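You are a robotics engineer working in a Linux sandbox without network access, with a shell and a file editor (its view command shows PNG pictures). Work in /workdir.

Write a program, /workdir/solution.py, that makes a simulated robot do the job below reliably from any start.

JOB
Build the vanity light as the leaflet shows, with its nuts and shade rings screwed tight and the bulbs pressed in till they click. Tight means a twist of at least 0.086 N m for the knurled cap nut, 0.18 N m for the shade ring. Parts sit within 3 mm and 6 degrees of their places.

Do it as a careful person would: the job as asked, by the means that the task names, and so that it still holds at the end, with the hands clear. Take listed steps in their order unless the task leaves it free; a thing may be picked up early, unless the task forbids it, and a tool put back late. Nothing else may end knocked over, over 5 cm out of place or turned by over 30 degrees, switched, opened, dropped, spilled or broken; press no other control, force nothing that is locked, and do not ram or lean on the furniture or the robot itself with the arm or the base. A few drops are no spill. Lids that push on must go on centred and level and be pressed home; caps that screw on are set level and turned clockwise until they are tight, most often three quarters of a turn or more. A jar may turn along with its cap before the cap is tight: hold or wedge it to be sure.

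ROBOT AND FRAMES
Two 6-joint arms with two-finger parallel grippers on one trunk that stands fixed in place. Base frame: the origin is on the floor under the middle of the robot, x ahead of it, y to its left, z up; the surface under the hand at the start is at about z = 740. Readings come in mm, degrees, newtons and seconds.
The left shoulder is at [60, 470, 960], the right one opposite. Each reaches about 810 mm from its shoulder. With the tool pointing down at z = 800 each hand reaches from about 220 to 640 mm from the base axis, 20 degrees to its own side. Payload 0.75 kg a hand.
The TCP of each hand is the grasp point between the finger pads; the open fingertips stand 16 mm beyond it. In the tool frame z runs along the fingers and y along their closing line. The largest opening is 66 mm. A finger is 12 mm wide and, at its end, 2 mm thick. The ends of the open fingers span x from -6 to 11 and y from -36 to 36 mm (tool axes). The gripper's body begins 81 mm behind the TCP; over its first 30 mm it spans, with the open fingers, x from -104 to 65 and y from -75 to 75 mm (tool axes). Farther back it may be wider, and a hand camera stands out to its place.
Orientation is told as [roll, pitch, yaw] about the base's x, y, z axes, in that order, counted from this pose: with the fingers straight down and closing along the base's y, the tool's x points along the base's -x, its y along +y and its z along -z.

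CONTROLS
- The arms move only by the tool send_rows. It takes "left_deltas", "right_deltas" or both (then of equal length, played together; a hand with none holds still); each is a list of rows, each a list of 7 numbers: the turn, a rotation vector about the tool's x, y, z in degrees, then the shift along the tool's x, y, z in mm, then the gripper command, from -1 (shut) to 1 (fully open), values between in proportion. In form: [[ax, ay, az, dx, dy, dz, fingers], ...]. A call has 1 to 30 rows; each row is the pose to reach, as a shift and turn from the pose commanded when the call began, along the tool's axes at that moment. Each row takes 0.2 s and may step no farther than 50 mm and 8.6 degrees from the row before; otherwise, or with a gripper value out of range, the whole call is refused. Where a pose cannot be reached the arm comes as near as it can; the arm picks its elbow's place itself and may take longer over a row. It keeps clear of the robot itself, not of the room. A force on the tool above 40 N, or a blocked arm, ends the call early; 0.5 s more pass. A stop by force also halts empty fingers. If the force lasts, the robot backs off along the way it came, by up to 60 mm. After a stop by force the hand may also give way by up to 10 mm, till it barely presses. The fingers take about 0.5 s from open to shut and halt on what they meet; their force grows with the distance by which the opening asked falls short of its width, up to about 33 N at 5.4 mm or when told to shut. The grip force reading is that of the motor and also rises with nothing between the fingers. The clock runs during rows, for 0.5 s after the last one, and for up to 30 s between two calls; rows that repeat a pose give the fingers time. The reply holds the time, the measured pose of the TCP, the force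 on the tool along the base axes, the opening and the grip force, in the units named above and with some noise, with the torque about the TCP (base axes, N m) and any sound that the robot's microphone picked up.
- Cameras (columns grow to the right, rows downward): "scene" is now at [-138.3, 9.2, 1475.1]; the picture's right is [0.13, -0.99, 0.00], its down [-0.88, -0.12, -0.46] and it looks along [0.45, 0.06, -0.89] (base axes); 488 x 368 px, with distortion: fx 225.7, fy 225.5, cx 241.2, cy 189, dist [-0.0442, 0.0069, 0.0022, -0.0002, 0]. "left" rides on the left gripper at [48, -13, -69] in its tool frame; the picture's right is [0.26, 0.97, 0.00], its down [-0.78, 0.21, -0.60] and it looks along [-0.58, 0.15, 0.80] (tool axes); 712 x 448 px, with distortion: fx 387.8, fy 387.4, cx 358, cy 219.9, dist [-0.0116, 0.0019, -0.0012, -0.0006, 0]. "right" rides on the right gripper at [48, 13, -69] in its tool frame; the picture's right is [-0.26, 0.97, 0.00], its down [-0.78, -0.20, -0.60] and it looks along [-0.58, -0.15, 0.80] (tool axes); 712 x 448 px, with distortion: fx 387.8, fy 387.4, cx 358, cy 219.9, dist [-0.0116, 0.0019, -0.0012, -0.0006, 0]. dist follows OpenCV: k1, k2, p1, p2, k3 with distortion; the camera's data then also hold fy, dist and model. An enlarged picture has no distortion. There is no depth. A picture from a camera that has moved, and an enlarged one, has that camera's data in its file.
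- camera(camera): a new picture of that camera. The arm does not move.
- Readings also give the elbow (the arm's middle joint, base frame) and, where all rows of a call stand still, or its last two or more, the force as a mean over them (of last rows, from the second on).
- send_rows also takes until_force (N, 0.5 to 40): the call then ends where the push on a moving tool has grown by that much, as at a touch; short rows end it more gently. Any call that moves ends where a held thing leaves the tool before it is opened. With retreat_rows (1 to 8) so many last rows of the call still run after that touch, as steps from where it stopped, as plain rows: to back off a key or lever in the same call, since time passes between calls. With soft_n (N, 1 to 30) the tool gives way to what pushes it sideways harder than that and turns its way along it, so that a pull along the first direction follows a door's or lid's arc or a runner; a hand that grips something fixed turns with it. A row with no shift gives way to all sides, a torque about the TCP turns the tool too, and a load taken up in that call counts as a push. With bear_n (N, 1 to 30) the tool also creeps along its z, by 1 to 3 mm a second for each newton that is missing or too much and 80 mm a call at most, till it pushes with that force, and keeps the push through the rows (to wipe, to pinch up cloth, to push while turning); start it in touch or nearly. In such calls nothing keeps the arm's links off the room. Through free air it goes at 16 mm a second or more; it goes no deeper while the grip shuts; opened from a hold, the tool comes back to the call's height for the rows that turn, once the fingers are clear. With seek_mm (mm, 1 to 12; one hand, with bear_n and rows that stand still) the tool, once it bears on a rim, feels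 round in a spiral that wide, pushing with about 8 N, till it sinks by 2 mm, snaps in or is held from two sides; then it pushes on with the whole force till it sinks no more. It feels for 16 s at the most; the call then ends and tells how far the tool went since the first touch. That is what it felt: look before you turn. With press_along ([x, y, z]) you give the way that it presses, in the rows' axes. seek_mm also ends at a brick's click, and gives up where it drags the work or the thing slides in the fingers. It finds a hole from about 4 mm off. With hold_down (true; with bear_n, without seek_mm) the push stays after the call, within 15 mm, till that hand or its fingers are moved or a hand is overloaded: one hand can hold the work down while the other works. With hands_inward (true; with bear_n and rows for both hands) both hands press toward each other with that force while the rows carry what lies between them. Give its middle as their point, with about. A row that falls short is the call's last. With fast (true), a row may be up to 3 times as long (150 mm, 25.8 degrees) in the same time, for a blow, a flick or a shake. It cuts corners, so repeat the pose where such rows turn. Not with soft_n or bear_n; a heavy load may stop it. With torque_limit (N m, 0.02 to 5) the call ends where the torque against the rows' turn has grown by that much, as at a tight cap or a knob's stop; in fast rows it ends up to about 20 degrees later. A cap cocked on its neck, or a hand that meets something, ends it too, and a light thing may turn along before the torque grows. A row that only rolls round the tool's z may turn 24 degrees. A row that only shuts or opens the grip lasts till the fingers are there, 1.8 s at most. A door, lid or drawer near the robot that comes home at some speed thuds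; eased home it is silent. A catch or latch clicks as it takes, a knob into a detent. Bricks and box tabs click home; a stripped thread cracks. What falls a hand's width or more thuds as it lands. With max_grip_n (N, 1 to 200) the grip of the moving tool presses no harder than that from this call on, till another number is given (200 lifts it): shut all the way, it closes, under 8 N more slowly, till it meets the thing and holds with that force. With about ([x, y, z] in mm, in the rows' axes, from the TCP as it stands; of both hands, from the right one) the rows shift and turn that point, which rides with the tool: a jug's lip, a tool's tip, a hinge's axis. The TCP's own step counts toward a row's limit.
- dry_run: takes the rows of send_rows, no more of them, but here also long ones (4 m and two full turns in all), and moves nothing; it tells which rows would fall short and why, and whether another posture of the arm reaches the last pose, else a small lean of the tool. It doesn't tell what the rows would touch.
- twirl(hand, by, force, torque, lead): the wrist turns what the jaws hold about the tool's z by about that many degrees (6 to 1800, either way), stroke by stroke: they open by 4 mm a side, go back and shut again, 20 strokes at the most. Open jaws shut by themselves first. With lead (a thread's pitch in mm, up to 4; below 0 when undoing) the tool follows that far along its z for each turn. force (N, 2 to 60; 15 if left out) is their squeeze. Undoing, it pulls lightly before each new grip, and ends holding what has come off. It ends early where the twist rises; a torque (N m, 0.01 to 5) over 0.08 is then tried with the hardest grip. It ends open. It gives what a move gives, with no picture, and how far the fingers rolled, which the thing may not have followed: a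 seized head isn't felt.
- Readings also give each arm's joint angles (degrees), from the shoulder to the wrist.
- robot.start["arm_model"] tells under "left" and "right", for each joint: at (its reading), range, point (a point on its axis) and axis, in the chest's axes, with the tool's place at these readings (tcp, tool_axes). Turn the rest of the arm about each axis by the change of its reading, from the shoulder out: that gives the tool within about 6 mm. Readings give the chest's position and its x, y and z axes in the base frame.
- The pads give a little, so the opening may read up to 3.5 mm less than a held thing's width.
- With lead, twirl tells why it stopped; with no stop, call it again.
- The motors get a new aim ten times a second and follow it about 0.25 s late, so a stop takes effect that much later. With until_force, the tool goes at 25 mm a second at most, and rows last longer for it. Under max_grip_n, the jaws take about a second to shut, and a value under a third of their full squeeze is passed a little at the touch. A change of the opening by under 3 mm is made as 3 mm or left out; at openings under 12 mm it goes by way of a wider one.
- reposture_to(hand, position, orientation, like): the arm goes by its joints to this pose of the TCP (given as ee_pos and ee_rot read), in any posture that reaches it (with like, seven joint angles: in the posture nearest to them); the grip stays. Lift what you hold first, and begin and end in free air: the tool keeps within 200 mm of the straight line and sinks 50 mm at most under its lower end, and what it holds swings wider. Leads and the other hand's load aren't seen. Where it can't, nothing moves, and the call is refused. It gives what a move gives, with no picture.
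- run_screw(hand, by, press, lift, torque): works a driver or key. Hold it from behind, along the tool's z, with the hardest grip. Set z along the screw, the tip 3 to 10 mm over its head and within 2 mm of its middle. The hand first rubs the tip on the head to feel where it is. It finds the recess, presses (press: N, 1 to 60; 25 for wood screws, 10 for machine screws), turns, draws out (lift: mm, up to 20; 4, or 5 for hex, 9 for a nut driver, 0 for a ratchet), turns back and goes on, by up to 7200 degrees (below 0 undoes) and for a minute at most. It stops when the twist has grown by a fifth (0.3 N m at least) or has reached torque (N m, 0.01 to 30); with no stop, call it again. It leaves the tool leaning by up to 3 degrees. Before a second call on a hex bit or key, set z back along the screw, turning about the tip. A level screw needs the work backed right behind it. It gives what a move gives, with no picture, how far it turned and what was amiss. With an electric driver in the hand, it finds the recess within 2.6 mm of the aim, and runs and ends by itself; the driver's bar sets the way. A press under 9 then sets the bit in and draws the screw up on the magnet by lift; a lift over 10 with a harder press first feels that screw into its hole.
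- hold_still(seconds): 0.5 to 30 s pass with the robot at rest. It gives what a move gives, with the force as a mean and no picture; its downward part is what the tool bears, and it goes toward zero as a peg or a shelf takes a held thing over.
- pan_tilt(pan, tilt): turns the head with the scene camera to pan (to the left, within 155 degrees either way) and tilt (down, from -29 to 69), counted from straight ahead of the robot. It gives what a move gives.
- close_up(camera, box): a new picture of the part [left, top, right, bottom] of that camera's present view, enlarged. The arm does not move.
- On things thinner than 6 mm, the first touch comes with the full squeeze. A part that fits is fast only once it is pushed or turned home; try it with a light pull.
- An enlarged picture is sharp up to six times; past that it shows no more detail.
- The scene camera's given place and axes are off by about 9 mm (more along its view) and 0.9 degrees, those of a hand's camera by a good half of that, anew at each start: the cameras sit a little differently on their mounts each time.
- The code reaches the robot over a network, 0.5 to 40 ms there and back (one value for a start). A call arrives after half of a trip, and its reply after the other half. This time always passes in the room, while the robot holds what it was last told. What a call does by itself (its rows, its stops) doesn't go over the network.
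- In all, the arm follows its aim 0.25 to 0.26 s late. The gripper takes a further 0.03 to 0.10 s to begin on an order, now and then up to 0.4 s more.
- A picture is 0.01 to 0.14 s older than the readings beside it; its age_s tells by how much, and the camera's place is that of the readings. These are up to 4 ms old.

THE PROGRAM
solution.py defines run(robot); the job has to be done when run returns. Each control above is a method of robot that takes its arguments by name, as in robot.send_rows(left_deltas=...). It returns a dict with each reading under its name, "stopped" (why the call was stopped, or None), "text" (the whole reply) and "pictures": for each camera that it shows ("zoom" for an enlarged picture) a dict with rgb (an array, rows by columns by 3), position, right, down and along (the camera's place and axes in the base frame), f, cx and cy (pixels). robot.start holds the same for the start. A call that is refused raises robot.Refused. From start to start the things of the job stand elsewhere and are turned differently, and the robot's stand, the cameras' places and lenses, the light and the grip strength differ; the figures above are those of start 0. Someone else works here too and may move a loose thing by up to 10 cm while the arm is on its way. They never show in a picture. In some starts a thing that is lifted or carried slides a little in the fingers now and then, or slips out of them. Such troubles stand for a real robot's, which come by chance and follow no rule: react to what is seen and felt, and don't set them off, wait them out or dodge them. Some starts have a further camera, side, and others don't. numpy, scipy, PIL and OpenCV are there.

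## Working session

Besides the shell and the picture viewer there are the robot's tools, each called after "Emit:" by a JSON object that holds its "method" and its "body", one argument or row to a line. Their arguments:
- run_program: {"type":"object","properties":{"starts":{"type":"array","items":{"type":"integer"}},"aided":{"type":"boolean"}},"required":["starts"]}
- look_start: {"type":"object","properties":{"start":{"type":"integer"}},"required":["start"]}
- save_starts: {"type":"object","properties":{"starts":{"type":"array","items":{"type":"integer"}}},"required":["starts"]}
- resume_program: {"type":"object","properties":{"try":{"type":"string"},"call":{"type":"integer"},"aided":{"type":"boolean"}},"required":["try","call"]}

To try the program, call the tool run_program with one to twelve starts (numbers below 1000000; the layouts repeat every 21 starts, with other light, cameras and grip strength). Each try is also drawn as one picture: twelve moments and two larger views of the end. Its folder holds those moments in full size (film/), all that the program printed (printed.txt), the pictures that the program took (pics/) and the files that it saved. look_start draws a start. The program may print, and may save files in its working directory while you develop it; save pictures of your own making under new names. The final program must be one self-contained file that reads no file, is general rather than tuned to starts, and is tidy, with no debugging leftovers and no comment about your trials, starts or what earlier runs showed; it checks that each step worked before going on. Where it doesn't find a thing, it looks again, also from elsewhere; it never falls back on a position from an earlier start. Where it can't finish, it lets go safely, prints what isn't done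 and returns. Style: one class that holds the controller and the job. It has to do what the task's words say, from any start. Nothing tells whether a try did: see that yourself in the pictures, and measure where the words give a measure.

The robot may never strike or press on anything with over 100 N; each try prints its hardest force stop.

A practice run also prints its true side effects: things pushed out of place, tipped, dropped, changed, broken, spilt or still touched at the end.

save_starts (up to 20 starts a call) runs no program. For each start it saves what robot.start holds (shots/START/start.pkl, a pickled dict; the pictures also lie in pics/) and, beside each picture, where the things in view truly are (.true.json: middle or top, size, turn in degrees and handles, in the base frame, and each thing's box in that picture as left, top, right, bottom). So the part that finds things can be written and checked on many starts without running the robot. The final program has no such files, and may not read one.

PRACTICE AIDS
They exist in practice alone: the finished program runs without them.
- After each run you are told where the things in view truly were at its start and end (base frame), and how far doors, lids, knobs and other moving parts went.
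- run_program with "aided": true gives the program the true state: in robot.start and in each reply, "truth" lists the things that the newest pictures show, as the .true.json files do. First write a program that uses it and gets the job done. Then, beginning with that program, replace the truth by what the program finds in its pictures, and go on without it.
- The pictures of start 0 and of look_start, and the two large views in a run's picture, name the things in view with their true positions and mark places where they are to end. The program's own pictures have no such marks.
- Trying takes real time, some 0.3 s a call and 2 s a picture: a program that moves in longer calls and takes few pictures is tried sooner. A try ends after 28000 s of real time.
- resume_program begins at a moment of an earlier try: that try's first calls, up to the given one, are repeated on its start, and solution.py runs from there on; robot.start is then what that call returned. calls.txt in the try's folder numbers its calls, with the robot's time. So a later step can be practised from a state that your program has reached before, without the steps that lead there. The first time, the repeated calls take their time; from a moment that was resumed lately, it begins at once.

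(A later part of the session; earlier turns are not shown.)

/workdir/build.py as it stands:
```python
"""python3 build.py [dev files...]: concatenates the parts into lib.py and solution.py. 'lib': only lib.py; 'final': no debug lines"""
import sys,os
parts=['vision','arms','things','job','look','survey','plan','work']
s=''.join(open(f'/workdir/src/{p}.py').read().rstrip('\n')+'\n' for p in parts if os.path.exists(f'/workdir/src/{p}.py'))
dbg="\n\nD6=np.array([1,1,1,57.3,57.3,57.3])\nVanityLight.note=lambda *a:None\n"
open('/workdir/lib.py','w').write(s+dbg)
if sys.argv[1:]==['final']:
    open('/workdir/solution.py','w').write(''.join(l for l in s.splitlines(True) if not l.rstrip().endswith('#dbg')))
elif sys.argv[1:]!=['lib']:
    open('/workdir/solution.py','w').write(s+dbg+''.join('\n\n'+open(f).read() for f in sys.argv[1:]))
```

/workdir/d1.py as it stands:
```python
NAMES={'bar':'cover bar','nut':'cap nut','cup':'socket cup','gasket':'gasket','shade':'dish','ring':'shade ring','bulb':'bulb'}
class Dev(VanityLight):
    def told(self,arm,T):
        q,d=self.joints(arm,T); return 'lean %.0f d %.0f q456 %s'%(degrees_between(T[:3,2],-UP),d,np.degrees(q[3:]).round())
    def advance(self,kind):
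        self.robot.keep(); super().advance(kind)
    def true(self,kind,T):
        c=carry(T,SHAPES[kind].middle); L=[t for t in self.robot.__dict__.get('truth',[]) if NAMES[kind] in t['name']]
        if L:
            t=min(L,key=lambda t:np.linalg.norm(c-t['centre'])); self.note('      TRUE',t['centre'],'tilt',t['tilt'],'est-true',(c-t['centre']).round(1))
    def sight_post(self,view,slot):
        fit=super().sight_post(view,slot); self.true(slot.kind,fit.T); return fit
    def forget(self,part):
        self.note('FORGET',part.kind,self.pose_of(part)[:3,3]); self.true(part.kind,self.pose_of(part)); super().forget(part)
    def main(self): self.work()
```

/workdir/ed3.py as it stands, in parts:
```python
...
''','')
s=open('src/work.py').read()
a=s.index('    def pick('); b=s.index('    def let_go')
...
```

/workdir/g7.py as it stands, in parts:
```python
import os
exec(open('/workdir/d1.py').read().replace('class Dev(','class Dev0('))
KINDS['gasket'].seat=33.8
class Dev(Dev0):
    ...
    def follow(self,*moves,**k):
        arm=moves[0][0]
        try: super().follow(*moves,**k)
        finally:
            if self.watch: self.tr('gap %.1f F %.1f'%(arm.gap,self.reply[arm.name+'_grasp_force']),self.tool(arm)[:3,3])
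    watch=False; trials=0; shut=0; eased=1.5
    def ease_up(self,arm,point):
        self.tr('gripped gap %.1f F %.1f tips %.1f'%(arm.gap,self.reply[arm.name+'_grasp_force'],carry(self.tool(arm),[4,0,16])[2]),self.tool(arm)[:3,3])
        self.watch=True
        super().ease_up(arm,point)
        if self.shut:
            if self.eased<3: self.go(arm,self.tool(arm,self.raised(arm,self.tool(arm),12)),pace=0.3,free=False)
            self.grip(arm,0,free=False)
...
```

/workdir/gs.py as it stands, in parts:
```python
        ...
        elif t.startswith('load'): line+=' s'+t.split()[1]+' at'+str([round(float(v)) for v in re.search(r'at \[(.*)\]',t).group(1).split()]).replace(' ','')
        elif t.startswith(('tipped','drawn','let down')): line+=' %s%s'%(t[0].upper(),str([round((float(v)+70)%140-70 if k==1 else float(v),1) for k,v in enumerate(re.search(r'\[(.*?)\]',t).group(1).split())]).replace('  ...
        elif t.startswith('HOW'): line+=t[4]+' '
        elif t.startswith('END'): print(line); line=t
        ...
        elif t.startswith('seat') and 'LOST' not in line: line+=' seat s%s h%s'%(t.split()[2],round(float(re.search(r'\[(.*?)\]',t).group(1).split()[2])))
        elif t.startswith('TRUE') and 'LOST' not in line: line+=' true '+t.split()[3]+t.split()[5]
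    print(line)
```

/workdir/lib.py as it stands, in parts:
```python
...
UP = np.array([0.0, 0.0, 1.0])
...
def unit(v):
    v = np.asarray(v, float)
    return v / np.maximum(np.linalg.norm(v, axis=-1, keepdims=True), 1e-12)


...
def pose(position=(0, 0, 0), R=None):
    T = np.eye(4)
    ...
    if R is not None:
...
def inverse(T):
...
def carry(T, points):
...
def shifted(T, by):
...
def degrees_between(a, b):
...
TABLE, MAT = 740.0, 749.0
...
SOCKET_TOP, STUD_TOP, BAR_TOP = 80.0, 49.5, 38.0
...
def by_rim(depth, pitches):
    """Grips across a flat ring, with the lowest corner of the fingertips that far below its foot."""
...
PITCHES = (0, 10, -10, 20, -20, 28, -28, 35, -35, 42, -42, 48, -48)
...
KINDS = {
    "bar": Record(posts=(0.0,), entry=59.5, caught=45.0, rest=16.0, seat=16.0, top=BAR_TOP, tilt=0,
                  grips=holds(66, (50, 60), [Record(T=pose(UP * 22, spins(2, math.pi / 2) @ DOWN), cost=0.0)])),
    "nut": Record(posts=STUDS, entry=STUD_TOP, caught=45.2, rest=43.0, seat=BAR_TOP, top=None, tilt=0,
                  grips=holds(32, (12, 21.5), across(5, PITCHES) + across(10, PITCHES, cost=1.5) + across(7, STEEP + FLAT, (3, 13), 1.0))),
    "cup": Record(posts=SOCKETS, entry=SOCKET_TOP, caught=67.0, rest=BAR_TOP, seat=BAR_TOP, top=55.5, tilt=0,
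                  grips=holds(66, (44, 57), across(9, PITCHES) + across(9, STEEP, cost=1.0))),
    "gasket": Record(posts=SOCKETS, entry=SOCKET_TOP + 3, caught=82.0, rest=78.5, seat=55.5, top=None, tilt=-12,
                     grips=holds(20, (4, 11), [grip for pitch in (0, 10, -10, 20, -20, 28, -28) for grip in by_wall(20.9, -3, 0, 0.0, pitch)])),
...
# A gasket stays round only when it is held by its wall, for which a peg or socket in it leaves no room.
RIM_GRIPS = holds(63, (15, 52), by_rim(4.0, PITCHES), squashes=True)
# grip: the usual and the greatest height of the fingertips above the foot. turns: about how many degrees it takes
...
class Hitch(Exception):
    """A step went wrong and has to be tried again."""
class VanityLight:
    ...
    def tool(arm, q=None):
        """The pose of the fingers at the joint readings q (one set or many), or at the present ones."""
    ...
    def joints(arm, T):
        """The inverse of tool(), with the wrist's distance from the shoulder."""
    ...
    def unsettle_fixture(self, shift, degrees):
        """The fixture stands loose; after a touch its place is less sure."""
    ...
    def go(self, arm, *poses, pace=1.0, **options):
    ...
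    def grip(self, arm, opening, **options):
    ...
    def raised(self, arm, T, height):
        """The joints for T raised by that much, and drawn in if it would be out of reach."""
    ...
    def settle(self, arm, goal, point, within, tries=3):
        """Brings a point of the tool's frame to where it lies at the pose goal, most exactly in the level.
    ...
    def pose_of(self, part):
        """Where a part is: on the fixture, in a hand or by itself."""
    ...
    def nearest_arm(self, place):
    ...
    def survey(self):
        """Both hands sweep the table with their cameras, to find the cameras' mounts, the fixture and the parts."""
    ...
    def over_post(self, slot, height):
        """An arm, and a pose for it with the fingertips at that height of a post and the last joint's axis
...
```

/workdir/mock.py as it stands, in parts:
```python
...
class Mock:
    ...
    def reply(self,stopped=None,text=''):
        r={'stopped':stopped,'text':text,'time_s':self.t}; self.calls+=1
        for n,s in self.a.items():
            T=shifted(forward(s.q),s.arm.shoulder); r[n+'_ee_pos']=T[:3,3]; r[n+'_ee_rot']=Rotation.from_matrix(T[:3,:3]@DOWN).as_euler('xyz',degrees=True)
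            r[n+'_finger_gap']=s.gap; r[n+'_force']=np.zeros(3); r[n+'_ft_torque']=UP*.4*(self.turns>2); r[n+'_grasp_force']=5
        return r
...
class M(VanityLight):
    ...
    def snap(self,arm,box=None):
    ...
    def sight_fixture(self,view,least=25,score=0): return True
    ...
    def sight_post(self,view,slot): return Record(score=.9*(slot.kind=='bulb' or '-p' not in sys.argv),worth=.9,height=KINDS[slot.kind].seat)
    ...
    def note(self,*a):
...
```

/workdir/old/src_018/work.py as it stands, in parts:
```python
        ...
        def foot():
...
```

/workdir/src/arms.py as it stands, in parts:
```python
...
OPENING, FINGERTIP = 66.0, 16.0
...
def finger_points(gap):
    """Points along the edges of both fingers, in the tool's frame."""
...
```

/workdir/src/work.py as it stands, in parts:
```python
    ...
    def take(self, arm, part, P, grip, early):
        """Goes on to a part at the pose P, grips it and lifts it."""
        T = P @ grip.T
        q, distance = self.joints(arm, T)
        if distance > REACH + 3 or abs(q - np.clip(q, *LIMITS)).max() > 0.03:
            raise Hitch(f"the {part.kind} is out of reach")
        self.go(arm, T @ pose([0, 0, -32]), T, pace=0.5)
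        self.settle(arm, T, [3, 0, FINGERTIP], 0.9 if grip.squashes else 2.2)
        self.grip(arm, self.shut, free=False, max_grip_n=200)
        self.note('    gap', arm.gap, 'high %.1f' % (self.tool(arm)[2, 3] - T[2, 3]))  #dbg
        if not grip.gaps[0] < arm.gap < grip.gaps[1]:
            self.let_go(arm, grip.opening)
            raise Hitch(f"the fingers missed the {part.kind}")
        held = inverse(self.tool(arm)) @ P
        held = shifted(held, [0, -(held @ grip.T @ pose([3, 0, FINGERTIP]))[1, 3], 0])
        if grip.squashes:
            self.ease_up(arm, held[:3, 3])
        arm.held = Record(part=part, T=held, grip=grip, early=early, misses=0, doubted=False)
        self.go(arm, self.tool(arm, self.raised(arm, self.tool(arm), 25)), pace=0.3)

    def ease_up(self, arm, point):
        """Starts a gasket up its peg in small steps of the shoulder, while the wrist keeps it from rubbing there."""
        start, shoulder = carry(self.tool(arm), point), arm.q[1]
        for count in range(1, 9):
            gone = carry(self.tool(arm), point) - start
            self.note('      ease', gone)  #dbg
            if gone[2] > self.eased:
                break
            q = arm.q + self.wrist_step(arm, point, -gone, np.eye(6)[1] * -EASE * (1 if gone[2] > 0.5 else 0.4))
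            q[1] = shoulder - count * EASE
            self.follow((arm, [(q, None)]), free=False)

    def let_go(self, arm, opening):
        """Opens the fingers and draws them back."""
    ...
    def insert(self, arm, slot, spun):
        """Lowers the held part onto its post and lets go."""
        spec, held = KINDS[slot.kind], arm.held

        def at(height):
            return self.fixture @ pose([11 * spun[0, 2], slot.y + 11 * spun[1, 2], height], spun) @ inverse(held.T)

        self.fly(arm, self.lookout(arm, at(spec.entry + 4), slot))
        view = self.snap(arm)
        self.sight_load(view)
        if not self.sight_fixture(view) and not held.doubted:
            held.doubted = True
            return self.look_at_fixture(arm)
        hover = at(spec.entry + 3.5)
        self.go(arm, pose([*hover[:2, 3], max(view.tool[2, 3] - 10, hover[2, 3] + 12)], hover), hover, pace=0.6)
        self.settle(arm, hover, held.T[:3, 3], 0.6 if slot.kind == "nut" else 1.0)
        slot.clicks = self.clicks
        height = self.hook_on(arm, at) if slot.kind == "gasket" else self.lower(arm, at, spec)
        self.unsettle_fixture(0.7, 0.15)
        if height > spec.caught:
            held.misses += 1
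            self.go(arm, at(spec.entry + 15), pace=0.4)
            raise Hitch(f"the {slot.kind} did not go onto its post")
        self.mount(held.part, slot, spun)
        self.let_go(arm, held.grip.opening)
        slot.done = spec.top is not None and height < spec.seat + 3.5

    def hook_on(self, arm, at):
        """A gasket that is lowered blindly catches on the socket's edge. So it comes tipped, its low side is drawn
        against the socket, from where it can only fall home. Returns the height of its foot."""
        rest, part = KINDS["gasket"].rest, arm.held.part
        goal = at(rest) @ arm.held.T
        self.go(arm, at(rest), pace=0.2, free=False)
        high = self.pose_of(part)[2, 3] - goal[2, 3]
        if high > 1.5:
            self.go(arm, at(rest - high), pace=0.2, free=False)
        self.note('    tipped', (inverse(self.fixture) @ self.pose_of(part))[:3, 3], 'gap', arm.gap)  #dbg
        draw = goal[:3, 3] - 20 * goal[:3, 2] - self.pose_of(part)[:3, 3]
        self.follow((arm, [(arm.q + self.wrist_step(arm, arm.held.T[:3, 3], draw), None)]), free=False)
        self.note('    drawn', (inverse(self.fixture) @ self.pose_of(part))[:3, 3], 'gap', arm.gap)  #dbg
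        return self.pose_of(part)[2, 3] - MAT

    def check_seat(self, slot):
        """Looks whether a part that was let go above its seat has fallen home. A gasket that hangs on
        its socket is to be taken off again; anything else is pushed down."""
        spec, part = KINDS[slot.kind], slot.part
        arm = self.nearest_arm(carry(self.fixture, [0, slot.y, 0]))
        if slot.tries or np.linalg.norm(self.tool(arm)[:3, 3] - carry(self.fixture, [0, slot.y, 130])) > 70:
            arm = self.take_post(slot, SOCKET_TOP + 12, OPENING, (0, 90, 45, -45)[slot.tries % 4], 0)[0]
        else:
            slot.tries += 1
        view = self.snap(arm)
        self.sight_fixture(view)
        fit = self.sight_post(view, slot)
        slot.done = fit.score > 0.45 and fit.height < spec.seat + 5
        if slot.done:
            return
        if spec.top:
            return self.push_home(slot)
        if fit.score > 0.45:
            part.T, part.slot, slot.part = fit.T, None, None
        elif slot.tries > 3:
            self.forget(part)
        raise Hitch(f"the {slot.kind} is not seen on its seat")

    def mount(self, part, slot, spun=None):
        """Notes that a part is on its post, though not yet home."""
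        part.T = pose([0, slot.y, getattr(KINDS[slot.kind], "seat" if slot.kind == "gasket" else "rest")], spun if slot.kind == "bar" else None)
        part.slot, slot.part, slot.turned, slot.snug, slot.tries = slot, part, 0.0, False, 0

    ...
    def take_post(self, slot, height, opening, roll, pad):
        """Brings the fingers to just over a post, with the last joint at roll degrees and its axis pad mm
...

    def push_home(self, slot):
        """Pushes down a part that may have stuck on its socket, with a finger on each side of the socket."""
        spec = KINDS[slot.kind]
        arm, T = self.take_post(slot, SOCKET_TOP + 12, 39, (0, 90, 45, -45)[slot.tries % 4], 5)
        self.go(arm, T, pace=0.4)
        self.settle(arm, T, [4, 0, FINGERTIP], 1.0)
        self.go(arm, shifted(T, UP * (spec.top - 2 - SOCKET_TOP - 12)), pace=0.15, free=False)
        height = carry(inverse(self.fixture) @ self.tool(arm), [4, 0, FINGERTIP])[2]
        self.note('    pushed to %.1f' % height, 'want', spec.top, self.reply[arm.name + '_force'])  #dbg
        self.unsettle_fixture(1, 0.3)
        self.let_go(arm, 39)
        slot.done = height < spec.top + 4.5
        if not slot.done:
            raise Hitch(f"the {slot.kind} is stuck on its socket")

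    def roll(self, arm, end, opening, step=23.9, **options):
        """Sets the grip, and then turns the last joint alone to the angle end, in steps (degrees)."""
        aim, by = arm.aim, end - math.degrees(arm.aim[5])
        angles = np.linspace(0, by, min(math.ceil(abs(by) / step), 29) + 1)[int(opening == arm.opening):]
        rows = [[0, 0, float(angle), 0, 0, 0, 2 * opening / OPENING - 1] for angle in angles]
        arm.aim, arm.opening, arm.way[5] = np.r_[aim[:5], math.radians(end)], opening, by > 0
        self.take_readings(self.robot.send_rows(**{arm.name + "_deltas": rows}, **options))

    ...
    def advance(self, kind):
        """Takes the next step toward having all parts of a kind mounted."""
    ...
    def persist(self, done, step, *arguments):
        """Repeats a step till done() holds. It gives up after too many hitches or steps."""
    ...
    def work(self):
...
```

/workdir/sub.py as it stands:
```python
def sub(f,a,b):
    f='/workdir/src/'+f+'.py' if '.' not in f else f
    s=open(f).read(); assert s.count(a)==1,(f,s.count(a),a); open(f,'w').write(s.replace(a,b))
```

```bash
cd /workdir && cat src/plan.py src/survey.py
```

```text
    # ------------------------------------------------------------ planning

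    def standing(self, without=None):
        """The parts that are in no hand."""
        return [part for part in self.parts if part is not without and not any(arm.held and arm.held.part is part for arm in self.arms)]

    def relief(self, parts):
        """Height maps of the table with these parts: one with room for the fingers, one with room for the hand."""
        solids = self.in_the_way(parts) + [(shape, self.mat @ T) for shape, T in ON_MAT if shape is PEG]
        heights = np.full(MAP_SIZE, TABLE, np.float32)
        (front, back), width = LEAFLET_SIDES
        for (xs, ys), z in [(MAT_SIDES, MAT)] + [(((x, back), width), MAT + 1.8 * (x - front)) for x in range(front, back - 20, 8)]:
            corners = carry(self.mat, [(xs[i], ys[j], 0) for i, j in ((0, 0), (0, 1), (1, 1), (1, 0))])
            cv2.fillConvexPoly(heights, np.column_stack(cells(corners)[::-1]).astype(np.int32), z)
        (x0, y0), (x1, y1) = np.transpose(cells(np.transpose(TRUNK_SIDES)))
        heights[x0:x1, y0:y1] = TRUNK_TOP
        for shape, T in solids:
            if not hasattr(shape, "skin"):
                shape.skin = skin(shape, 3.5)
            X = carry(T, shape.skin)
            np.maximum.at(heights, cells(X), X[:, 2])
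        tight, wide = (cv2.dilate(heights, cv2.getStructuringElement(cv2.MORPH_ELLIPSE, (n, n))) for n in (5, 13))
        return Record(tight=tight, wide=wide)

    def effort(self, arm, poses, opening, ground):
        """How awkward it is for the arm to take the tool through poses (an array: steps, choices, 4, 4).
        The first step is where the work is done."""
        q, distance = self.joints(arm, poses)
        able = ((q > LIMITS[0]) & (q < LIMITS[1])).all((0, -1)) & (distance < REACH).all(0) & (np.ptp(q[..., 5], axis=0) < 1)
        q, distance, poses = q[0, able], distance[:, able], poses[:, able]
        touch = np.maximum(overlap(ground.tight, poses, finger_points(opening)), 0).max(0, initial=0)
        knock = np.maximum(overlap(ground.wide, poses, BODY) + 8, 0).max(0, initial=0)
        lean = np.degrees(np.arccos(np.clip(-poses[0, :, 2, 2], -1, 1)))
        cost = np.full(able.shape, np.inf)
        cost[able] = (np.maximum(distance[0] - 530, 0) ** 2 / 400 + np.maximum(distance.max(0) - 575, 0) / 6 + (lean / 28) ** 2
                      + np.maximum(0.6 - q[:, 4], 0) * 10 + 0.7 * abs(q[:, 3]) + 0.25 * abs(q[:, 5]) + np.maximum(abs(q[:, 5]) - 2.6, 0) * 10
                      + np.where(touch < 14, touch, 4 * touch) + 0.7 * knock + np.maximum(knock - 10, 0) * 3)
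        return cost

    def stances(self, arm, kind, P, grips, ground, rises=None):
        """For each grip, the cost of the best way to hold a part at P, and the part's pose spun for that way.
        The hand comes along its fingers; with rises, it also comes down from those heights."""
        angles = np.radians(np.arange(0, 360, 180 if kind == "bar" else 10))
        spun = np.array([P @ pose(R=R) for R in spins(2, angles)])
        T = (spun[:, None] @ np.array([grip.T for grip in grips])).reshape(-1, 4, 4)
        steps = [T, T @ pose([0, 0, -25]), T @ pose([0, 0, -STAND_OFF])] + [pose(UP * rise) @ T for rise in rises or ()]
        cost = self.effort(arm, np.array(steps), grips[0].opening, ground).reshape(len(angles), -1)
        return cost.min(0), spun[cost.argmin(0)]

    def slot_options(self, arm, kind, grips, ground):
        spec, options = KINDS[kind], []
        tilt = pose(R=spins(1, math.radians(spec.tilt)))
        for slot in self.slots:
            if slot.kind == kind and slot.part is None:
                cost, poses = self.stances(arm, kind, self.fixture @ pose([0, slot.y, spec.rest]),
                                           [regrip(grip, tilt @ grip.T) for grip in grips], ground, [spec.entry - spec.rest + 25])
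                options.append(Record(cost=1.3 * cost, poses=poses @ tilt, slot=slot))
        return options

    def resting_places(self, kind, arms, ground, lie=False):
        """Free places within reach of these arms, as poses of a part that stands or lies there."""
        X, room = [], []
        for sides, level in [(MAT_SIDES, MAT)] + [(BESIDE_MAT, TABLE)] * (kind == "bulb"):
            X.append(carry(self.mat, box_points(*sides, (level - MAT,) * 2, 12)))
            room.append(cv2.distanceTransform((abs(ground.tight - level) < 2).astype(np.uint8), cv2.DIST_L2, 5)[cells(X[-1])] * CELL)
        X, room = np.concatenate(X), np.concatenate(room) - {"bulb": 45, "bar": 100}.get(kind, SHAPES[kind].size)
        if kind == "bulb":
            room = np.minimum(room, (carry(inverse(self.mat), X)[:, 0] - TABLE_SIDES[0][0] - 90) / 2)
        far = np.array([np.linalg.norm((X - arm.shoulder)[:, :2], axis=1) for arm in arms])
        cost = (np.maximum(abs(far - 400) - 90, 0) ** 2).sum(0) / 2000 + np.maximum(30 - room, 0) / 4 + 1e3 * (room < 6)
        places = []
        while len(places) < (2 if lie else 4) and cost.min() < 100:
            places.append(X[np.argmin(cost)])
            cost[np.linalg.norm(X - places[-1], axis=1) < 50] = np.inf
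        if lie:
            return [lying(kind, place, heading) for place in places for heading in np.arange(8) * math.pi / 4]
        return [pose(place, self.mat) for place in places]

    def relay_options(self, arm, kind, grips, ground):
        """Places where the arm can put a part down so that it, or the other arm, takes it from there to a slot."""
        options, own = [], KINDS[kind].grips
        lie = kind == "bulb" or min(lean_of(grip.T) for grip in grips) > 74
        tips = np.array([pose() if lie else tipped(kind, grip) for grip in grips])
        grips = [regrip(grip, tip @ grip.T) for tip, grip in zip(tips, grips)]
        for taker in self.arms:
            onward = np.min([option.cost for option in self.slot_options(taker, kind, own, ground)], 0) + [g.cost for g in own]
            useful = [grip for grip, cost in zip(own, onward) if cost < 40]
            for P in self.resting_places(kind, (arm, taker), ground, lie) if useful else ():
                then = (self.stances(taker, kind, P, useful, ground)[0] + onward[onward < 40]).min()
                if then < 60:
                    cost, poses = self.stances(arm, kind, P, grips, ground, [30])
                    options.append(Record(cost=cost + then + RELAY_COST, poses=poses @ tips, slot=None))
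        return options

    def cheapest(self, arm, part, grips, before, early, beat=np.inf):
        """The best grip and goal, given what each grip has cost before: a slot, or else a place on the way.
        A part that is taken early goes to a place that stays in reach when the shades are on."""
        ground = self.relief(self.standing(part) + (SHADES_ON if early else []))
        chosen = np.flatnonzero(before < before.min() + 20)
        grips, before = [grips[k] for k in chosen], before[chosen]
        options = [] if early or grips[0].squashes else self.slot_options(arm, part.kind, grips, ground)
        if before.min() + RELAY_COST + 2 < min([beat] + [(option.cost + before).min() for option in options]):
            options += self.relay_options(arm, part.kind, grips, ground)
        if not options:
            return Record(cost=np.inf)
        option = min(options, key=lambda option: (option.cost + before).min())
        k = np.argmin(option.cost + before)
        return Record(cost=option.cost[k] + before[k], grip=chosen[k], goal=option.poses[k], slot=option.slot)

    def grips_for(self, part):
        threaded = part.kind == "gasket" and (part.T[2, 3] > MAT + 25 or np.linalg.norm(self.past_peg(part.T[:3, 3])) < 46)
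        return RIM_GRIPS if threaded else KINDS[part.kind].grips

    def grip_costs(self, arm, part, ground):
        grips = self.grips_for(part)
        cost, poses = self.stances(arm, part.kind, part.T, grips, ground)
        return cost + [grip.cost + 3 * part.failed.count(k) + 2 * len(part.failed) for k, grip in enumerate(grips)], poses

    def plan_pick(self, parts, early):
        """Which of these parts to take next, with which arm and how."""
        choices, best = [], Record(cost=np.inf)
        for part in parts:
            ground = self.relief(self.standing(part))
            choices += [(arm, part, *self.grip_costs(arm, part, ground)) for arm in self.arms]
        for arm, part, cost, poses in sorted(choices, key=lambda choice: choice[2].min()):
            if cost.min() < best.cost:
                way = self.cheapest(arm, part, self.grips_for(part), cost, early, best.cost)
                if way.cost < best.cost:
                    best = Record(cost=way.cost, arm=arm, part=part, grip=way.grip, P=poses[way.grip], way=way)
        return best

    def shut_in(self):
        """The loose rings that would be much harder to take once the shades are on."""
        rings = []
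        for ring in self.loose("ring"):
            others = [part for part in self.standing(ring) if part.kind != "shade"]
            now, later = (min(self.grip_costs(arm, ring, self.relief(parts))[0].min() for arm in self.arms)
                          for parts in (self.standing(ring), others + SHADES_ON))
            if later > now + RELAY_COST:
                rings.append(ring)
        return rings

    def perched(self):
        """The bulbs whose globes lie so near the mat's edge that they may roll off it."""
        return [bulb for bulb in self.loose("bulb") if not bulb.failed and -28 < self.past_mat(carry(bulb.T, UP * GLOBE))[0] < 8]

    def loose(self, kind):
        return [part for part in self.parts if part.kind == kind and not part.slot]

    def blur(self, arm, T, point):
        """How far off a point of the fixture may be after a look from the tool pose T."""
        marks, trust, _ = self.landmarks()
        screens = [(SHAPES[part.kind], self.pose_of(part)) for part in self.standing() if not part.slot or part.kind in ("bar", "cup")]
        screens += [(solid, T) for solid in finger_screens(arm.gap)]
        if arm.held:
            screens.append((SHAPES[arm.held.part.kind], T @ arm.held.T))
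        view = Record(**{**vars(arm.lens), "T": T @ arm.mount})
        edges = edges_of(view, [(shape, self.fixture @ P) for shape, P in marks], screens, 10)
        rows = normal_rows(view, edges, point)
        doubt = np.linalg.inv(rows.T * trust[edges.owner] @ rows / 8 + np.linalg.inv(spread_of(2, 0.5)))
        return math.sqrt(doubt[0, 0] + doubt[1, 1])

    def lookout(self, arm, hover, slot):
        """A pose near the one over a post, from which the post's place can be told best."""
        post, ground = carry(self.fixture, [0, slot.y, KINDS[slot.kind].entry]), self.relief(self.standing())
        sideways = [np.zeros(3)] + [spins(2, k * math.pi / 4)[:, 0] * way for way in (45, 90) for k in range(8)]
        best = (np.inf, shifted(hover, UP * 30))
        for shift in [side + UP * rise for side in sideways for rise in (25, 55)]:
            way = np.array([shifted(hover, shift * [t, t, 1]) for t in (1, 0.5, 0)])
            cost = self.effort(arm, way[:, None], arm.gap, ground)[0] / 30 + np.linalg.norm(shift) / 250
            if cost < best[0] and overlap(ground.tight, way @ arm.held.T, skin(SHAPES[slot.kind], 12)).max() < -10:
                best = min(best, (cost + self.blur(arm, way[0], post), way[0]), key=lambda pair: pair[0])
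        return best[1]

    def over_post(self, slot, height):
        """An arm, and a pose for it with the fingertips at that height of a post and the last joint's axis
        through the post there, as upright as the reach allows."""
        point = carry(self.fixture, [0, slot.y, height])
        arm = self.nearest_arm(point)
        bearing = math.atan2(*(point - arm.shoulder)[1::-1])
        for lean in np.radians(np.arange(0, 25, 0.5)):
            T = pose(point, spins(2, bearing) @ spins(1, -lean) @ DOWN) @ pose([0, 0, -FINGERTIP]) @ moved(pose(), arm.error[12:])
            if self.joints(arm, T)[1] < 590:
                return arm, T
        raise Hitch("the fixture is out of reach")

    # ------------------------------------------------------------ finding the things

    def find_fixture(self, views):
        """Finds the fixture with no knowledge of its place, and calibrates the arms that see it."""
        guesses = [pose([x, y, MAT], spins(2, yaw)) for x in (430, 510) for y in range(-100, 501, 75) for yaw in (-0.06, 0, 0.06)]
        fits = [(self.fit_fixture(view, guesses, spread_of(25, 4), 45), view) for view in views]
        fits = sorted(((fit, view) for fit, view in fits if fit), key=lambda pair: -pair[0].score * min(1, pair[0].count / 300) ** 0.5)
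        if not fits or fits[0][0].score < 0.5 or fits[0][0].count < 150:
            raise Hitch("the fixture was not found")
        fit, view = fits[0]
        self.fixture = self.mat = pose([*fit.T[:2, 3], MAT], spins(2, rotvec(fit.T)[2]))
        self.calibrate(view, fit)
        for _, view in fits[1:]:
            self.sight_fixture(self.placed(view), least=100)

    def past_mat(self, place):
        """How far a place lies beyond the mat's nearest edge (below zero on the mat), and the way out there."""
        x, y, _ = carry(inverse(self.mat), place)
        (x0, x1), (y0, y1) = MAT_SIDES
        beyond = [x - x1, y - y1, x0 - x, y0 - y]
        return max(beyond), self.mat[:3, :3] @ spins(2, np.argmax(beyond) * math.pi / 2)[:, 0]

    def past_peg(self, place):
        """The level way to a place from the nearest of the gaskets' pegs."""
        return min(((place - carry(self.mat, T[:3, 3])) * [1, 1, 0] for shape, T in ON_MAT if shape is PEG), key=np.linalg.norm)

    def rests(self, kind, place, slack):
        """The ways in which a part may rest with its middle (a bulb's globe) within slack of a place."""
        beyond, out = self.past_mat(place)
        foot, shape = np.r_[place[:2], MAT if beyond < 0 else TABLE], SHAPES[kind]
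        if kind == "bar":
            return [pose(foot, self.mat[:3, :3] @ spins(2, yaw)) for yaw in np.radians([0, -5, 5, -10, 10])]
        if kind == "bulb":
            return [lying(kind, foot, heading) for heading in np.arange(24) * math.pi / 12]
        poses, radius = [pose(foot)], shape.P[1, 0]
        aside = self.past_peg(place)
        if kind == "gasket" and np.linalg.norm(aside) < 40 + slack:
            leaning = [pose(foot + UP * z, turn(np.cross(UP, unit(aside)) * tilt)) for z, tilt in ((9.5, 0.4), (4.5, 0.2))]
            return leaning + (poses if np.linalg.norm(aside) > 12 + slack else [pose(foot + UP * 8)])
        if kind == "nut":
            return poses + [lying(kind, foot, heading) for heading in np.arange(8) * math.pi / 4]
        if -6 - slack < beyond < radius + 6 + slack:
            tilt = math.atan2(MAT - TABLE, radius + np.clip(beyond, 0.2 * radius, 0.8 * radius))
            R = turn(np.cross(UP, out) * tilt)
            poses.append(pose([*(place - R @ shape.middle)[:2], TABLE + radius * math.sin(tilt)], R))
        return poses

    def in_the_way(self, parts):
        """The solids of the fixture, of the stands and of these parts."""
        return ([(shape, self.fixture @ T) for shape, T in FIXTURE] + [(shape, self.mat @ T) for shape, T in ON_MAT if shape is STAND]
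                + [(SHAPES[part.kind], self.pose_of(part)) for part in parts])

    def open_ground(self, view, screens):
        """A copy of a view whose edge maps hold only what shows on the open table, and a mask of that."""
        maps = view_maps(view)
        uv = np.stack(np.meshgrid(*(np.arange(0, n, 4.0) for n in view.size)), -1)
        X = on_level(view, uv, MAT + 4).reshape(-1, 3)
        own = carry(inverse(self.mat), X)
        free = inside(own, TABLE_SIDES) & ~inside(own, LEAFLET_SIDES) & (carry(inverse(view.T), X)[:, 2] > 0)
        for shape, T in screens + view.screens:
            free[free] = ~hides(shape, carry(inverse(T), X[free]), carry(inverse(T), view.T[:3, 3]))
        free = cv2.erode(cv2.resize(free.reshape(uv.shape[:2]).astype(np.uint8), maps.shape[:0:-1]), np.ones((3, 3), np.uint8)) > 0
        return Record(**{**vars(view), "maps": np.where(free, maps, np.float32(0.25)), "free": free})

    def glimpses(self, view, kind):
        """Where a view of the open ground may show a part of this kind: pairs of score and place."""
        shape, found, r = BALL if kind == "bulb" else SHAPES[kind], [], 44
        busy = cv2.boxFilter((view.maps.max(0) > 0.6).astype(np.float32), -1, (r + 8, r + 8), normalize=False)
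        for v in range(r, view.size[1], 2 * r - 6):
            for u in range(r, view.size[0], 2 * r - 6):
                place = on_level(view, [u, v], MAT + 10)
                if busy[v // 2, u // 2] < 12 or not inside(carry(inverse(self.mat), place), TABLE_SIDES, 60):
                    continue
                poses = self.rests(kind, place, 1.4 * r * np.linalg.norm(place - view.T[:3, 3]) / view.f[0])
                for T in poses[:1] if kind in ("nut", "bulb") else poses:
                    middle = carry(T, shape.middle)
                    edges = edges_of(view, [(shape, T)])
                    if len(edges.X) > (120 if kind == "bar" else 12):
                        found += [(score, on_level(view, project(view, middle) + shift, middle[2]))
                                  for score, shift in scored_shifts(view, edges, r, 2) if score > 0.45]
        return found

    def sightings(self, grounds, kind, screens):
        """The likeliest parts of a kind in views of the open ground, each judged by all views that show it."""
        glimpses = sorted(((score, place, view) for view in grounds for score, place in self.glimpses(view, kind)), key=lambda g: -g[0])
        tried, fits = [], []
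        for _, place, view in glimpses:
            if len(tried) < 26 and sum(np.linalg.norm((place - other)[:2]) < 16 for other in tried) < 2:
                tried.append(place)
                fits.append(self.fit_part(view, kind, self.rests(kind, place, 10), self.spread_at_rest(kind, place), 8, screens))
        best = []
        for fit in sorted(fits, key=lambda fit: -fit.worth):
            if fit.worth > 0.45 and all(np.linalg.norm(fit.place - other.place) > 16 for other in best):
                best.append(fit)
        for fit in best:
            spread, alike = self.spread_at_rest(kind, fit.place), [fit]
            for view in grounds:
                if view is not fit.view and len(edges_of(view, [(SHAPES[kind], fit.T)], screens + view.screens).X) > 0.3 * fit.count:
                    alike.append(self.fit_part(view, kind, [fit.T], spread, 15, screens, tries=2))
            mean = np.average([other.score for other in alike], weights=[other.share ** 2 + 1e-6 for other in alike])
            vars(fit).update(vars(max(alike, key=lambda other: other.worth)))
            fit.worth *= (mean / fit.score) ** (1.5 if kind == "bar" else 0.5)
        return best

    def missing(self, kind):
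        return len(KINDS[kind].posts) - sum(part.kind == kind for part in self.parts)

    def take_stock(self, views, least):
        """Finds missing parts in views of the table, the larger ones first, if their worth is at least that."""
        for kinds in (("bar", "shade"), ("cup", "gasket", "ring"), ("bulb",), ("nut",)):
            screens, kinds = self.in_the_way(self.standing()), [kind for kind in kinds if self.missing(kind)]
            grounds = [self.open_ground(view, screens) for view in views if kinds and view.enlarged == (kinds == ["nut"])]
            fits = [fit for kind in kinds for fit in self.sightings(grounds, kind, screens) if inside(carry(inverse(self.mat), fit.place), TABLE_SIDES)]
            for fit in fits:
                fit.worth *= 0.8 ** sum(kind == fit.kind and np.linalg.norm(place - fit.place) < 20 for kind, place in self.phantoms)
            for fit in sorted(fits, key=lambda fit: -fit.worth):
                apart = all(np.linalg.norm((carry(part.T, SHAPES[part.kind].middle) - fit.place)[:2])
                            > 0.6 * (min(SHAPES[part.kind].size, 40) + min(SHAPES[fit.kind].size, 40)) for part in self.parts if not part.slot)
                if apart and fit.worth > (0.5 if self.missing(fit.kind) else 0.62): self.note('  stock', fit.kind, fit.place.round(), '%.2f %.2f' % (fit.worth, fit.score), 'tilt %.0f' % degrees_between(fit.T[:3, 2], UP), '' if self.missing(fit.kind) else 'SPARE')  #dbg
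                if self.missing(fit.kind) and fit.worth > least and apart:
                    self.parts.append(Record(kind=fit.kind, T=fit.T, slot=None, failed=[]))

    def forget(self, part):
        """Strikes off a part that is not where it was thought to be."""
        self.last_seen[part.kind] = self.pose_of(part)[:3, 3]
        self.parts = [other for other in self.parts if other is not part]
        if part.slot:
            part.slot.part, part.slot.done = None, False

    def viewpoint(self, arm, place, twist=0.0):
        """A pose from which the hand's camera has a place and what is round it in view."""
        out = (place - arm.shoulder) * [1, 1, 0]
        position = arm.shoulder + unit(out) * np.clip(np.linalg.norm(out) - 100, 220, 490) + UP * 40
        return pose(position, spins(2, math.atan2(out[1], out[0]) + twist) @ DOWN)

    def nearest_arm(self, place):
        return min(self.arms, key=lambda arm: np.linalg.norm(place - arm.shoulder))

    def survey(self):
        """Both hands sweep the table with their cameras, to find the cameras' mounts, the fixture and the parts."""
        views, (x, z) = [], next(self.survey_lines)
        for ys in ((700, -340), (450, -200), (200, -80)):
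            stops = [(arm, pose([x, y, z], spins(2, math.radians(-15 * arm.side)) @ DOWN)) for arm, y in zip(self.arms, ys)]
            if all(arm.sure for arm in self.arms):
                self.follow(*[(arm, self.straight(arm, T)) for arm, T in stops])
            for arm, T in stops:
                if not arm.sure:
                    self.jump(arm, T)
            views += [self.snap(arm, box) for arm in self.arms for box in (None,) + TILES]
        whole = [view for view in views if not view.enlarged]
        for arm in self.arms:
            score = self.find_mount(arm, [view for view in whole if view.arm is arm])
            self.note('mount %.2f' % score)  #dbg
            if score < 0.45:
                raise Hitch("the fingers were not found in the hand's pictures")
        self.find_fixture([self.placed(view) for view in whole])
        for arm in self.arms:
            if not arm.error.any():
                self.look_at_fixture(arm)
        self.take_stock([self.placed(view) for view in views], 0.55)

    def look_at_fixture(self, arm):
        """Looks for the fixture from above, where it is expected and then all round, from one viewpoint after another."""
        points = [self.viewpoint(arm, carry(self.fixture, [0, y, 0]), twist) for y in (-140, 0, 140) for twist in (0, -0.6, 0.6)]
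        for T in sorted(points, key=lambda T: self.blur(arm, T, self.fixture[:3, 3]))[:4]:
            self.fly(arm, T, None if arm.held else OPENING)
            view = self.snap(arm)
            if self.sight_fixture(view, least=80, score=0.5):
                return
            guesses = [moved(self.fixture, [x, y, 0, 0, 0, yaw]) for x in (-70, 0, 70) for y in (-70, 0, 70) for yaw in np.arange(-3, 4) * 0.07]
            fit = self.fit_fixture(view, guesses, spread_of([25, 25, 5], [2, 2, 4]), 60)
            if fit and fit.score > 0.5 and fit.count > 120:
                return self.calibrate(view, fit)
        raise Hitch("the fixture was not found")

    def search(self, kind, near=None):
        """Looks for a missing part from one viewpoint after another, first near where it was last seen."""
        views, count = [], self.missing(kind)
        places = carry(self.mat, box_points((-110, 170), (-600, 600), (0, 0), 280))
        stops = [(place, 0) for place in sorted(places, key=lambda place: np.linalg.norm(place - (self.mat[:3, 3] if near is None else near)))]
        for place, twist in ([] if near is None else [(near, 0), (near, 0.7), (near, -0.7)]) + stops:
            arm = self.nearest_arm(place)
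            self.note('SEARCH', kind, place, twist)  #dbg
            self.fly(arm, self.viewpoint(arm, place, twist), OPENING)
            fresh = [self.snap(arm, box) for box in (None,) + TILES * (kind == "nut")]
            self.sight_fixture(fresh[0], least=100)
            views += fresh
            self.take_stock([self.placed(view) for view in fresh], 0.66)
            for slot in self.slots:
                if slot.kind == kind and not slot.part and self.missing(kind) == count and self.is_due(kind):
                    if max(self.sight_post(view, slot).worth for view in fresh) > 0.66:
                        self.parts.append(Record(kind=kind, T=None, slot=None, failed=[]))
                        self.mount(self.parts[-1], slot)
            if self.missing(kind) < count:
                return
        self.take_stock(views, 0.52)
        if self.missing(kind) == count:
            raise Hitch(f"a {kind} was not found")

    def is_due(self, kind):
        return kind == next(slot.kind for slot in self.slots if not slot.done)

    def spread_at_rest(self, kind, place, shift=10.0):
        """How far a resting part's pose may be from a guess."""
        edge = -15 < self.past_mat(place)[0] < 40 and kind != "bar"
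        tilt = 7 if edge or kind == "bulb" else 1.5
        return spread_of([shift, shift, 4 if edge else 2.5], [tilt, tilt, 4 if kind == "bar" else 15])
```

```bash
cd /workdir && for s in 39 40 42 44 46; do grep -h -B7 -E "gap 4[89].* high -[2-4]" runs/022_start$s/notes.txt | grep -E "settle|gap|PICK|UNSURE" | cut -c1-140; done
```

```text
[30 10.4] PICK gasket left cost 18.8 grip 0 [571.77 358.19 756.65] lean 0 d 530 q456 [-2. 62. -3.] to [527.96 319.69]
[34 44.4]     settle [ 0.54 -1.75  0.25  0.04  0.22  0.04]
[35 45.1]     settle [ 1.44 -0.19  3.89  0.52  0.04 -0.25]
[36 45.9]     settle [ 0.17  0.57  4.42  0.67  0.32 -0.24]
[37 47.3]     gap 49.4 high -4.5
[159 173.2] PICK gasket left cost 18.8 grip 0 [542.77 265.57 757.63] lean 0 d 527 q456 [-2. 59. -2.] to [500.7  443.44]
[162 175.8]     settle [ 1.34 -0.25  2.25  0.01 -0.49  0.34]
[163 176.6]     settle [ 1.54 -0.05  2.66  0.01 -0.49  0.34]
[164 177.4]     settle [ 1.04 -0.13  2.74 -0.25 -0.28  0.02]
[165 178.3]     gap 48.0 high -3.1
[33 42.1] PICK gasket left cost 18.8 grip 0 [572.67 366.58 759.76] lean 1 d 524 q456 [-4. 59. -1.] to [470.55 441.27]
[36 44.7]     settle [ 2.12 -0.53  2.03 -0.21 -0.37 -0.03]
[37 45.5]     settle [ 1.24 -0.17  2.75 -0.16 -0.07 -0.  ]
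[38 46.2]     settle [ 0.81  0.06  3.55 -0.14  0.03  0.01]
[39 47.1]     gap 49.0 high -3.6
[68 75.3] PICK gasket left cost 18.6 grip 11 [446.17 158.05 809.69] lean 36 d 533 q456 [29. 80. 56.] to [408.93 443.07]
[71 79.1]     settle [ 1.93  1.49  1.88  0.35 -0.08  0.14]
[72 79.8]     settle [ 0.87 -1.49  2.27 -0.56  0.14  0.16]
[73 80.5]     settle [-0.87 -0.49  3.36 -0.14  0.28  0.39]
[74 81.9]     gap 49.0 high -4.3
[189 201.6] PICK gasket left cost 21.0 grip 0 [450.39  18.68 822.53] lean 19 d 534 q456 [-5. 48.  1.] to [433.39 490.25]
[192 205.8]     settle [-0.5  -1.48  2.69 -0.16 -0.02  0.11]
[193 206.5]     settle [-0.44  1.87  1.23  0.73 -0.22 -0.2 ]
[194 207.2]     settle [-0.12 -0.55  1.96  0.11 -0.28 -0.17]
[195 208.7]     gap 49.6 high -2.1
[30 10.2] PICK gasket left cost 18.8 grip 0 [573.68 407.55 756.95] lean 0 d 522 q456 [-1. 60. -0.] to [411.57 485.69]
[34 42.8]     settle [ 1.78 -0.95 -0.86  0.13  0.08 -0.24]
[35 43.5]     settle [ 0.31  0.37  1.68  0.46  0.35 -0.63]
[36 44.9]     gap 49.7 high -2.2
[59 67.8] PICK gasket left cost 18.8 grip 0 [572.82 327.56 758.79] lean 1 d 533 q456 [-1. 61.  1.] to [410.86 475.25]
[62 70.6]     settle [-0.89  0.18  1.2  -0.06 -0.29 -0.08]
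[63 71.4]     settle [ 2.48 -0.83  3.54 -0.45 -0.9  -0.09]
[64 72.2]     settle [ 0.99  0.36  3.48 -0.15 -0.57 -0.18]
[65 73.2]     gap 48.5 high -4.2
[34 42.0]     settle [-1.45 -0.47 -0.63 -0.02  0.05  0.15]
[35 42.8]     settle [ 1.88 -0.64  0.72 -0.07 -0.76  0.13]
[36 43.5]     settle [ 2.04 -0.6   1.61  0.07 -0.58  0.03]
[37 44.2]     settle [ 0.17 -0.2   1.52  0.43 -0.24  0.03]
[38 45.6]     gap 49.7 high -2.3
```

```bash
cd /workdir && cp -r src old/src_022 && cat > ed4.py <<'E'
from sub import sub
sub('work','''        self.go(arm, T @ pose([0, 0, -32]), T, pace=0.5)
        self.settle(arm, T, [3, 0, FINGERTIP], 0.9 if grip.squashes else 2.2)
        self.grip(arm, self.shut, free=False, max_grip_n=200)
''','''        above = shifted(T, UP * 3.5 * grip.squashes)
        self.go(arm, T @ pose([0, 0, -32]), above, pace=0.5)
        self.settle(arm, above, [3, 0, FINGERTIP], 1.3 if grip.squashes else 2.2)
        if grip.squashes and self.tool(arm)[2, 3] > T[2, 3] + 0.8:
            self.go(arm, shifted(self.tool(arm), UP * (T[2, 3] - self.tool(arm)[2, 3])), pace=0.2)
        self.grip(arm, 0, free=False, max_grip_n=200)
''')
sub('work','''        if grip.squashes:
            self.ease_up(arm, held[:3, 3])
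        arm.held = Record(part=part, T=held, grip=grip, early=early, misses=0, doubted=False)
        self.go(arm, self.tool(arm, self.raised(arm, self.tool(arm), 25)), pace=0.3)

    def ease_up(self, arm, point):
        """Starts a gasket up its peg in small steps of the shoulder, while the wrist keeps it from rubbing there."""
''','''        if grip.squashes:
            self.ease_up(arm, held[:3, 3], 1.5 if P[2, 3] < MAT + 25 else 7)
        arm.held = Record(part=part, T=held, grip=grip, early=early, misses=0, doubted=False)
        self.go(arm, self.tool(arm, self.raised(arm, self.tool(arm), 25)), pace=0.3, free=False)
        if self.tool(arm)[2, 3] < T[2, 3] + 11:
            self.let_go(arm, grip.opening)
            raise Hitch(f"the {part.kind} does not come up")

    def ease_up(self, arm, point, height):
        """Starts a gasket up its peg or socket in small steps of the shoulder, while the wrist keeps it from rubbing there."""
''')
sub('work','gone[2] > self.eased','gone[2] > height')
sub('work','''        self.mount(held.part, slot, spun)
        self.let_go(arm, held.grip.opening)
        slot.done = spec.top is not None and height < spec.seat + 3.5
''','''        self.mount(held.part, slot, spun)
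        if slot.kind == "gasket":
            inward = shifted(self.tool(arm), unit(self.pose_of(held.part)[:3, 2] * [1, 1, 0]) * 3 + UP * 2)
            arm.held = None
            self.grip(arm, held.grip.opening, free=False)
            self.go(arm, inward, pace=0.2, free=False)
        self.let_go(arm, held.grip.opening)
        slot.done = spec.top is not None and height < spec.seat + 3.5
''')
sub('work','''        against the socket, from where it can only fall home. Returns the height of its foot."""
        rest, part = KINDS["gasket"].rest, arm.held.part
''','''        against the socket, from where it falls home if the inner finger is clear. Returns the height of its foot."""
        rest, part = MAT + SOCKET_TOP + self.clear - carry(at(0), finger_points(arm.gap))[:, 2].min(), arm.held.part
''')
sub('work',"(inverse(self.fixture) @ self.pose_of(part))[:3, 3], 'gap', arm.gap)  #dbg\n        draw","(inverse(self.fixture) @ self.pose_of(part))[:3, 3], 'gap', arm.gap, 'tips %.1f' % (carry(self.tool(arm), finger_points(arm.gap))[:, 2].min() - MAT))  #dbg\n        draw")
a=open('src/work.py').read()
i,j=a.index('    def check_seat'),a.index('    def mount(')
a=a[:i]+'''    def check_seat(self, slot):
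        """Looks whether a part that was let go above its seat has fallen home, and pushes it down if not.
        A gasket that hangs too steeply on its socket for that is to be taken off again."""
        spec, part = KINDS[slot.kind], slot.part
        arm = self.nearest_arm(carry(self.fixture, [0, slot.y, 0]))
        if slot.tries or np.linalg.norm(self.tool(arm)[:3, 3] - carry(self.fixture, [0, slot.y, 130])) > 70:
            arm = self.take_post(slot, SOCKET_TOP + 12, OPENING, (0, 90, 45, -45)[slot.tries % 4], 0)[0]
        else:
            slot.tries += 1
        view = self.snap(arm)
        self.sight_fixture(view)
        fit = self.sight_post(view, slot)
        seen = fit.score > 0.45
        slot.done = seen and fit.height < spec.seat + 5
        if slot.done:
            return
        if slot.kind != "gasket" or seen and degrees_between(fit.T[:3, 2], UP) < 36 and slot.tries < 7:
            return self.push_home(slot, fit.T[:3, 2] * [1, 1, 0])
        if seen:
            part.T, part.slot, slot.part = fit.T, None, None
        elif slot.tries > 3:
            self.forget(part)
        raise Hitch(f"the {slot.kind} is not seen on its seat")

'''+a[j:]
i,j=a.index('    def push_home'),a.index('    def roll(')
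a=a[:i]+'''    def push_home(self, slot, lean):
        """Pushes down a part that has stuck on its socket, with a finger on each side of the socket. The finger on
        the high side of a part that leans levels it, and draws it to the middle."""
        spec, (arm, T) = KINDS[slot.kind], self.over_post(slot, SOCKET_TOP)
        x, y, _ = lean @ T[:3, :3]
        roll = (math.degrees(self.joints(arm, T)[0][5] + math.atan2(-x, y)) + 90) % 180 - 90
        arm, T = self.take_post(slot, SOCKET_TOP + 14, 42, roll, 4.5)
        aside = lean * 3 / max(np.linalg.norm(lean), 0.25)
        self.go(arm, shifted(T, aside), pace=0.4)
        self.settle(arm, shifted(T, aside), [4, 0, FINGERTIP], 1.0)
        self.go(arm, shifted(T, aside - UP * 7), shifted(T, -aside - UP * 17), shifted(T, UP * (spec.top - SOCKET_TOP - 16)),
                pace=0.07, free=False)
        height = carry(inverse(self.fixture) @ self.tool(arm), [4, 0, FINGERTIP])[2]
        self.note('    pushed to %.1f' % height, 'want', spec.top, self.reply[arm.name + '_force'])  #dbg
        self.unsettle_fixture(1, 0.3)
        self.let_go(arm, 42)
        if height > spec.top + 4.5:
            raise Hitch(f"the {slot.kind} is stuck on its socket")
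        slot.done = slot.kind != "gasket"

'''+a[j:]
open('src/work.py','w').write(a)
sub('things','caught=82.0, rest=78.5, seat=55.5, top=None, tilt=-12','caught=86.0, rest=80.0, seat=55.5, top=59.5, tilt=-10')
sub('things','by_rim(4.0, PITCHES)','by_rim(3.7, PITCHES)')
E
python3 ed4.py && grep -n "shut\|eased" mock.py; grep -n -A8 "def finger_points" src/arms.py
cat > g8.py <<'E'
import os
exec(open('/workdir/d1.py').read().replace('class Dev(','class Dev0('))
KINDS['gasket'].seat=33.8; KINDS['gasket'].top=50
class Dev(Dev0):
    def tr(self,tag,c):
        L=[t for t in self.robot.__dict__.get('truth',[]) if 'gasket' in t['name']]
        t=min(L,key=lambda t:np.linalg.norm((c-t['centre'])[:2])) if L else dict(centre=None,tilt=None)
        self.note('  TR',tag,t['centre'],'t',t['tilt'])
    def follow(self,*moves,**k):
        arm=moves[0][0]
        try: super().follow(*moves,**k)
        finally:
            if self.watch: self.tr('gap %.1f F %.1f'%(arm.gap,self.reply[arm.name+'_grasp_force']),self.tool(arm)[:3,3])
    watch=False
    def ease_up(self,arm,point,h):
        self.tr('gripped gap %.1f F %.1f tips %.1f'%(arm.gap,self.reply[arm.name+'_grasp_force'],carry(self.tool(arm),[4,0,16])[2]),self.tool(arm)[:3,3])
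        self.watch=True
        super().ease_up(arm,point,h)
    def take(self,*a):
        try: super().take(*a)
        finally: self.watch=False
    def insert(self,*a):
        try: super().insert(*a)
        finally: self.watch=False
    def hook_on(self,arm,at):
        self.watch=True
        return super().hook_on(arm,at)
    def main(self):
        self.num=int(os.getcwd().split('start')[-1])
        self.clear=2.5 if self.num%2==0 else -1.5
        KINDS['gasket'].tilt=-10 if self.num%2==0 else -17
        self.survey()
        for s in self.slots:
            if s.kind in('bar','nut','cup'): s.done=True
        self.perched=lambda:[]
        def step():
            self.robot.keep=lambda:None; self.advance('gasket')
        self.persist(lambda:self.robot.t>190 or all(s.done for s in self.slots if s.kind=='gasket'),step)
        self.note('END',[(t['centre'],t['tilt']) for t in self.robot.truth if 'gasket' in t['name']])
E
python3 - <<'E'
s=open('/workdir/gs.py').read()
s=s.replace("        elif t.startswith('HOW')","        elif t.startswith('pushed'): line+=' PUSH'+t.split()[2]\n        elif t.startswith('HOW')")
s=s.replace("        elif t.startswith(('tipped',","        if t.startswith('tipped'): line+=' tips'+t.split()[-1]\n        if 0: pass\n        elif t.startswith(('tipped',")
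s=s.replace("line+=' true '+t.split()[3]+t.split()[5]","line+=' true '+t.split()[3][:3]+'t'+t.split()[5]")
open('/workdir/gs.py','w').write(s)
E
sed -i 's/self.shut *= *0/self.clear=2.5/' mock.py; grep -n "shut\|eased\|clear" mock.py
```

```text
50:    doing=('',); shut=0; eased=1.5
95:def finger_points(gap):
96-    """Points along the edges of both fingers, in the tool's frame."""
97-    tip, knuckle, root = ([(x, gap / 2 + y, z) for x in xs for y in ys] for xs, ys, z in (
98-        ((-0.8, 9.2), (0, 1.65), 16), ((-16.5, 18.2), (4.4, 21.6), -29), ((-33, 32), (4.4, 26), -70)))
99-    points = np.r_[np.linspace(tip, knuckle, 6), np.linspace(knuckle, root, 3)[1:]].reshape(-1, 3)
100-    return np.r_[points, points * [1, -1, 1]]
101-
102-
103-def box_points(xs, ys, zs, step):
50:    doing=('',); shut=0; eased=1.5
```

```bash
cd /workdir && sed -i "s/shut=0; eased=1.5/clear=2.5/" mock.py && python3 build.py lib && timeout 500 python3 mock.py 3 | tail -3 && python3 build.py g8.py harness.py
```

```text
The vanity light is built.
3 robot s 671 calls 413 pics 74 real 19 {('pick', 'ring'): (-1, 353), ('fly', 'deliver', 'shade'): (3, 400)}
```

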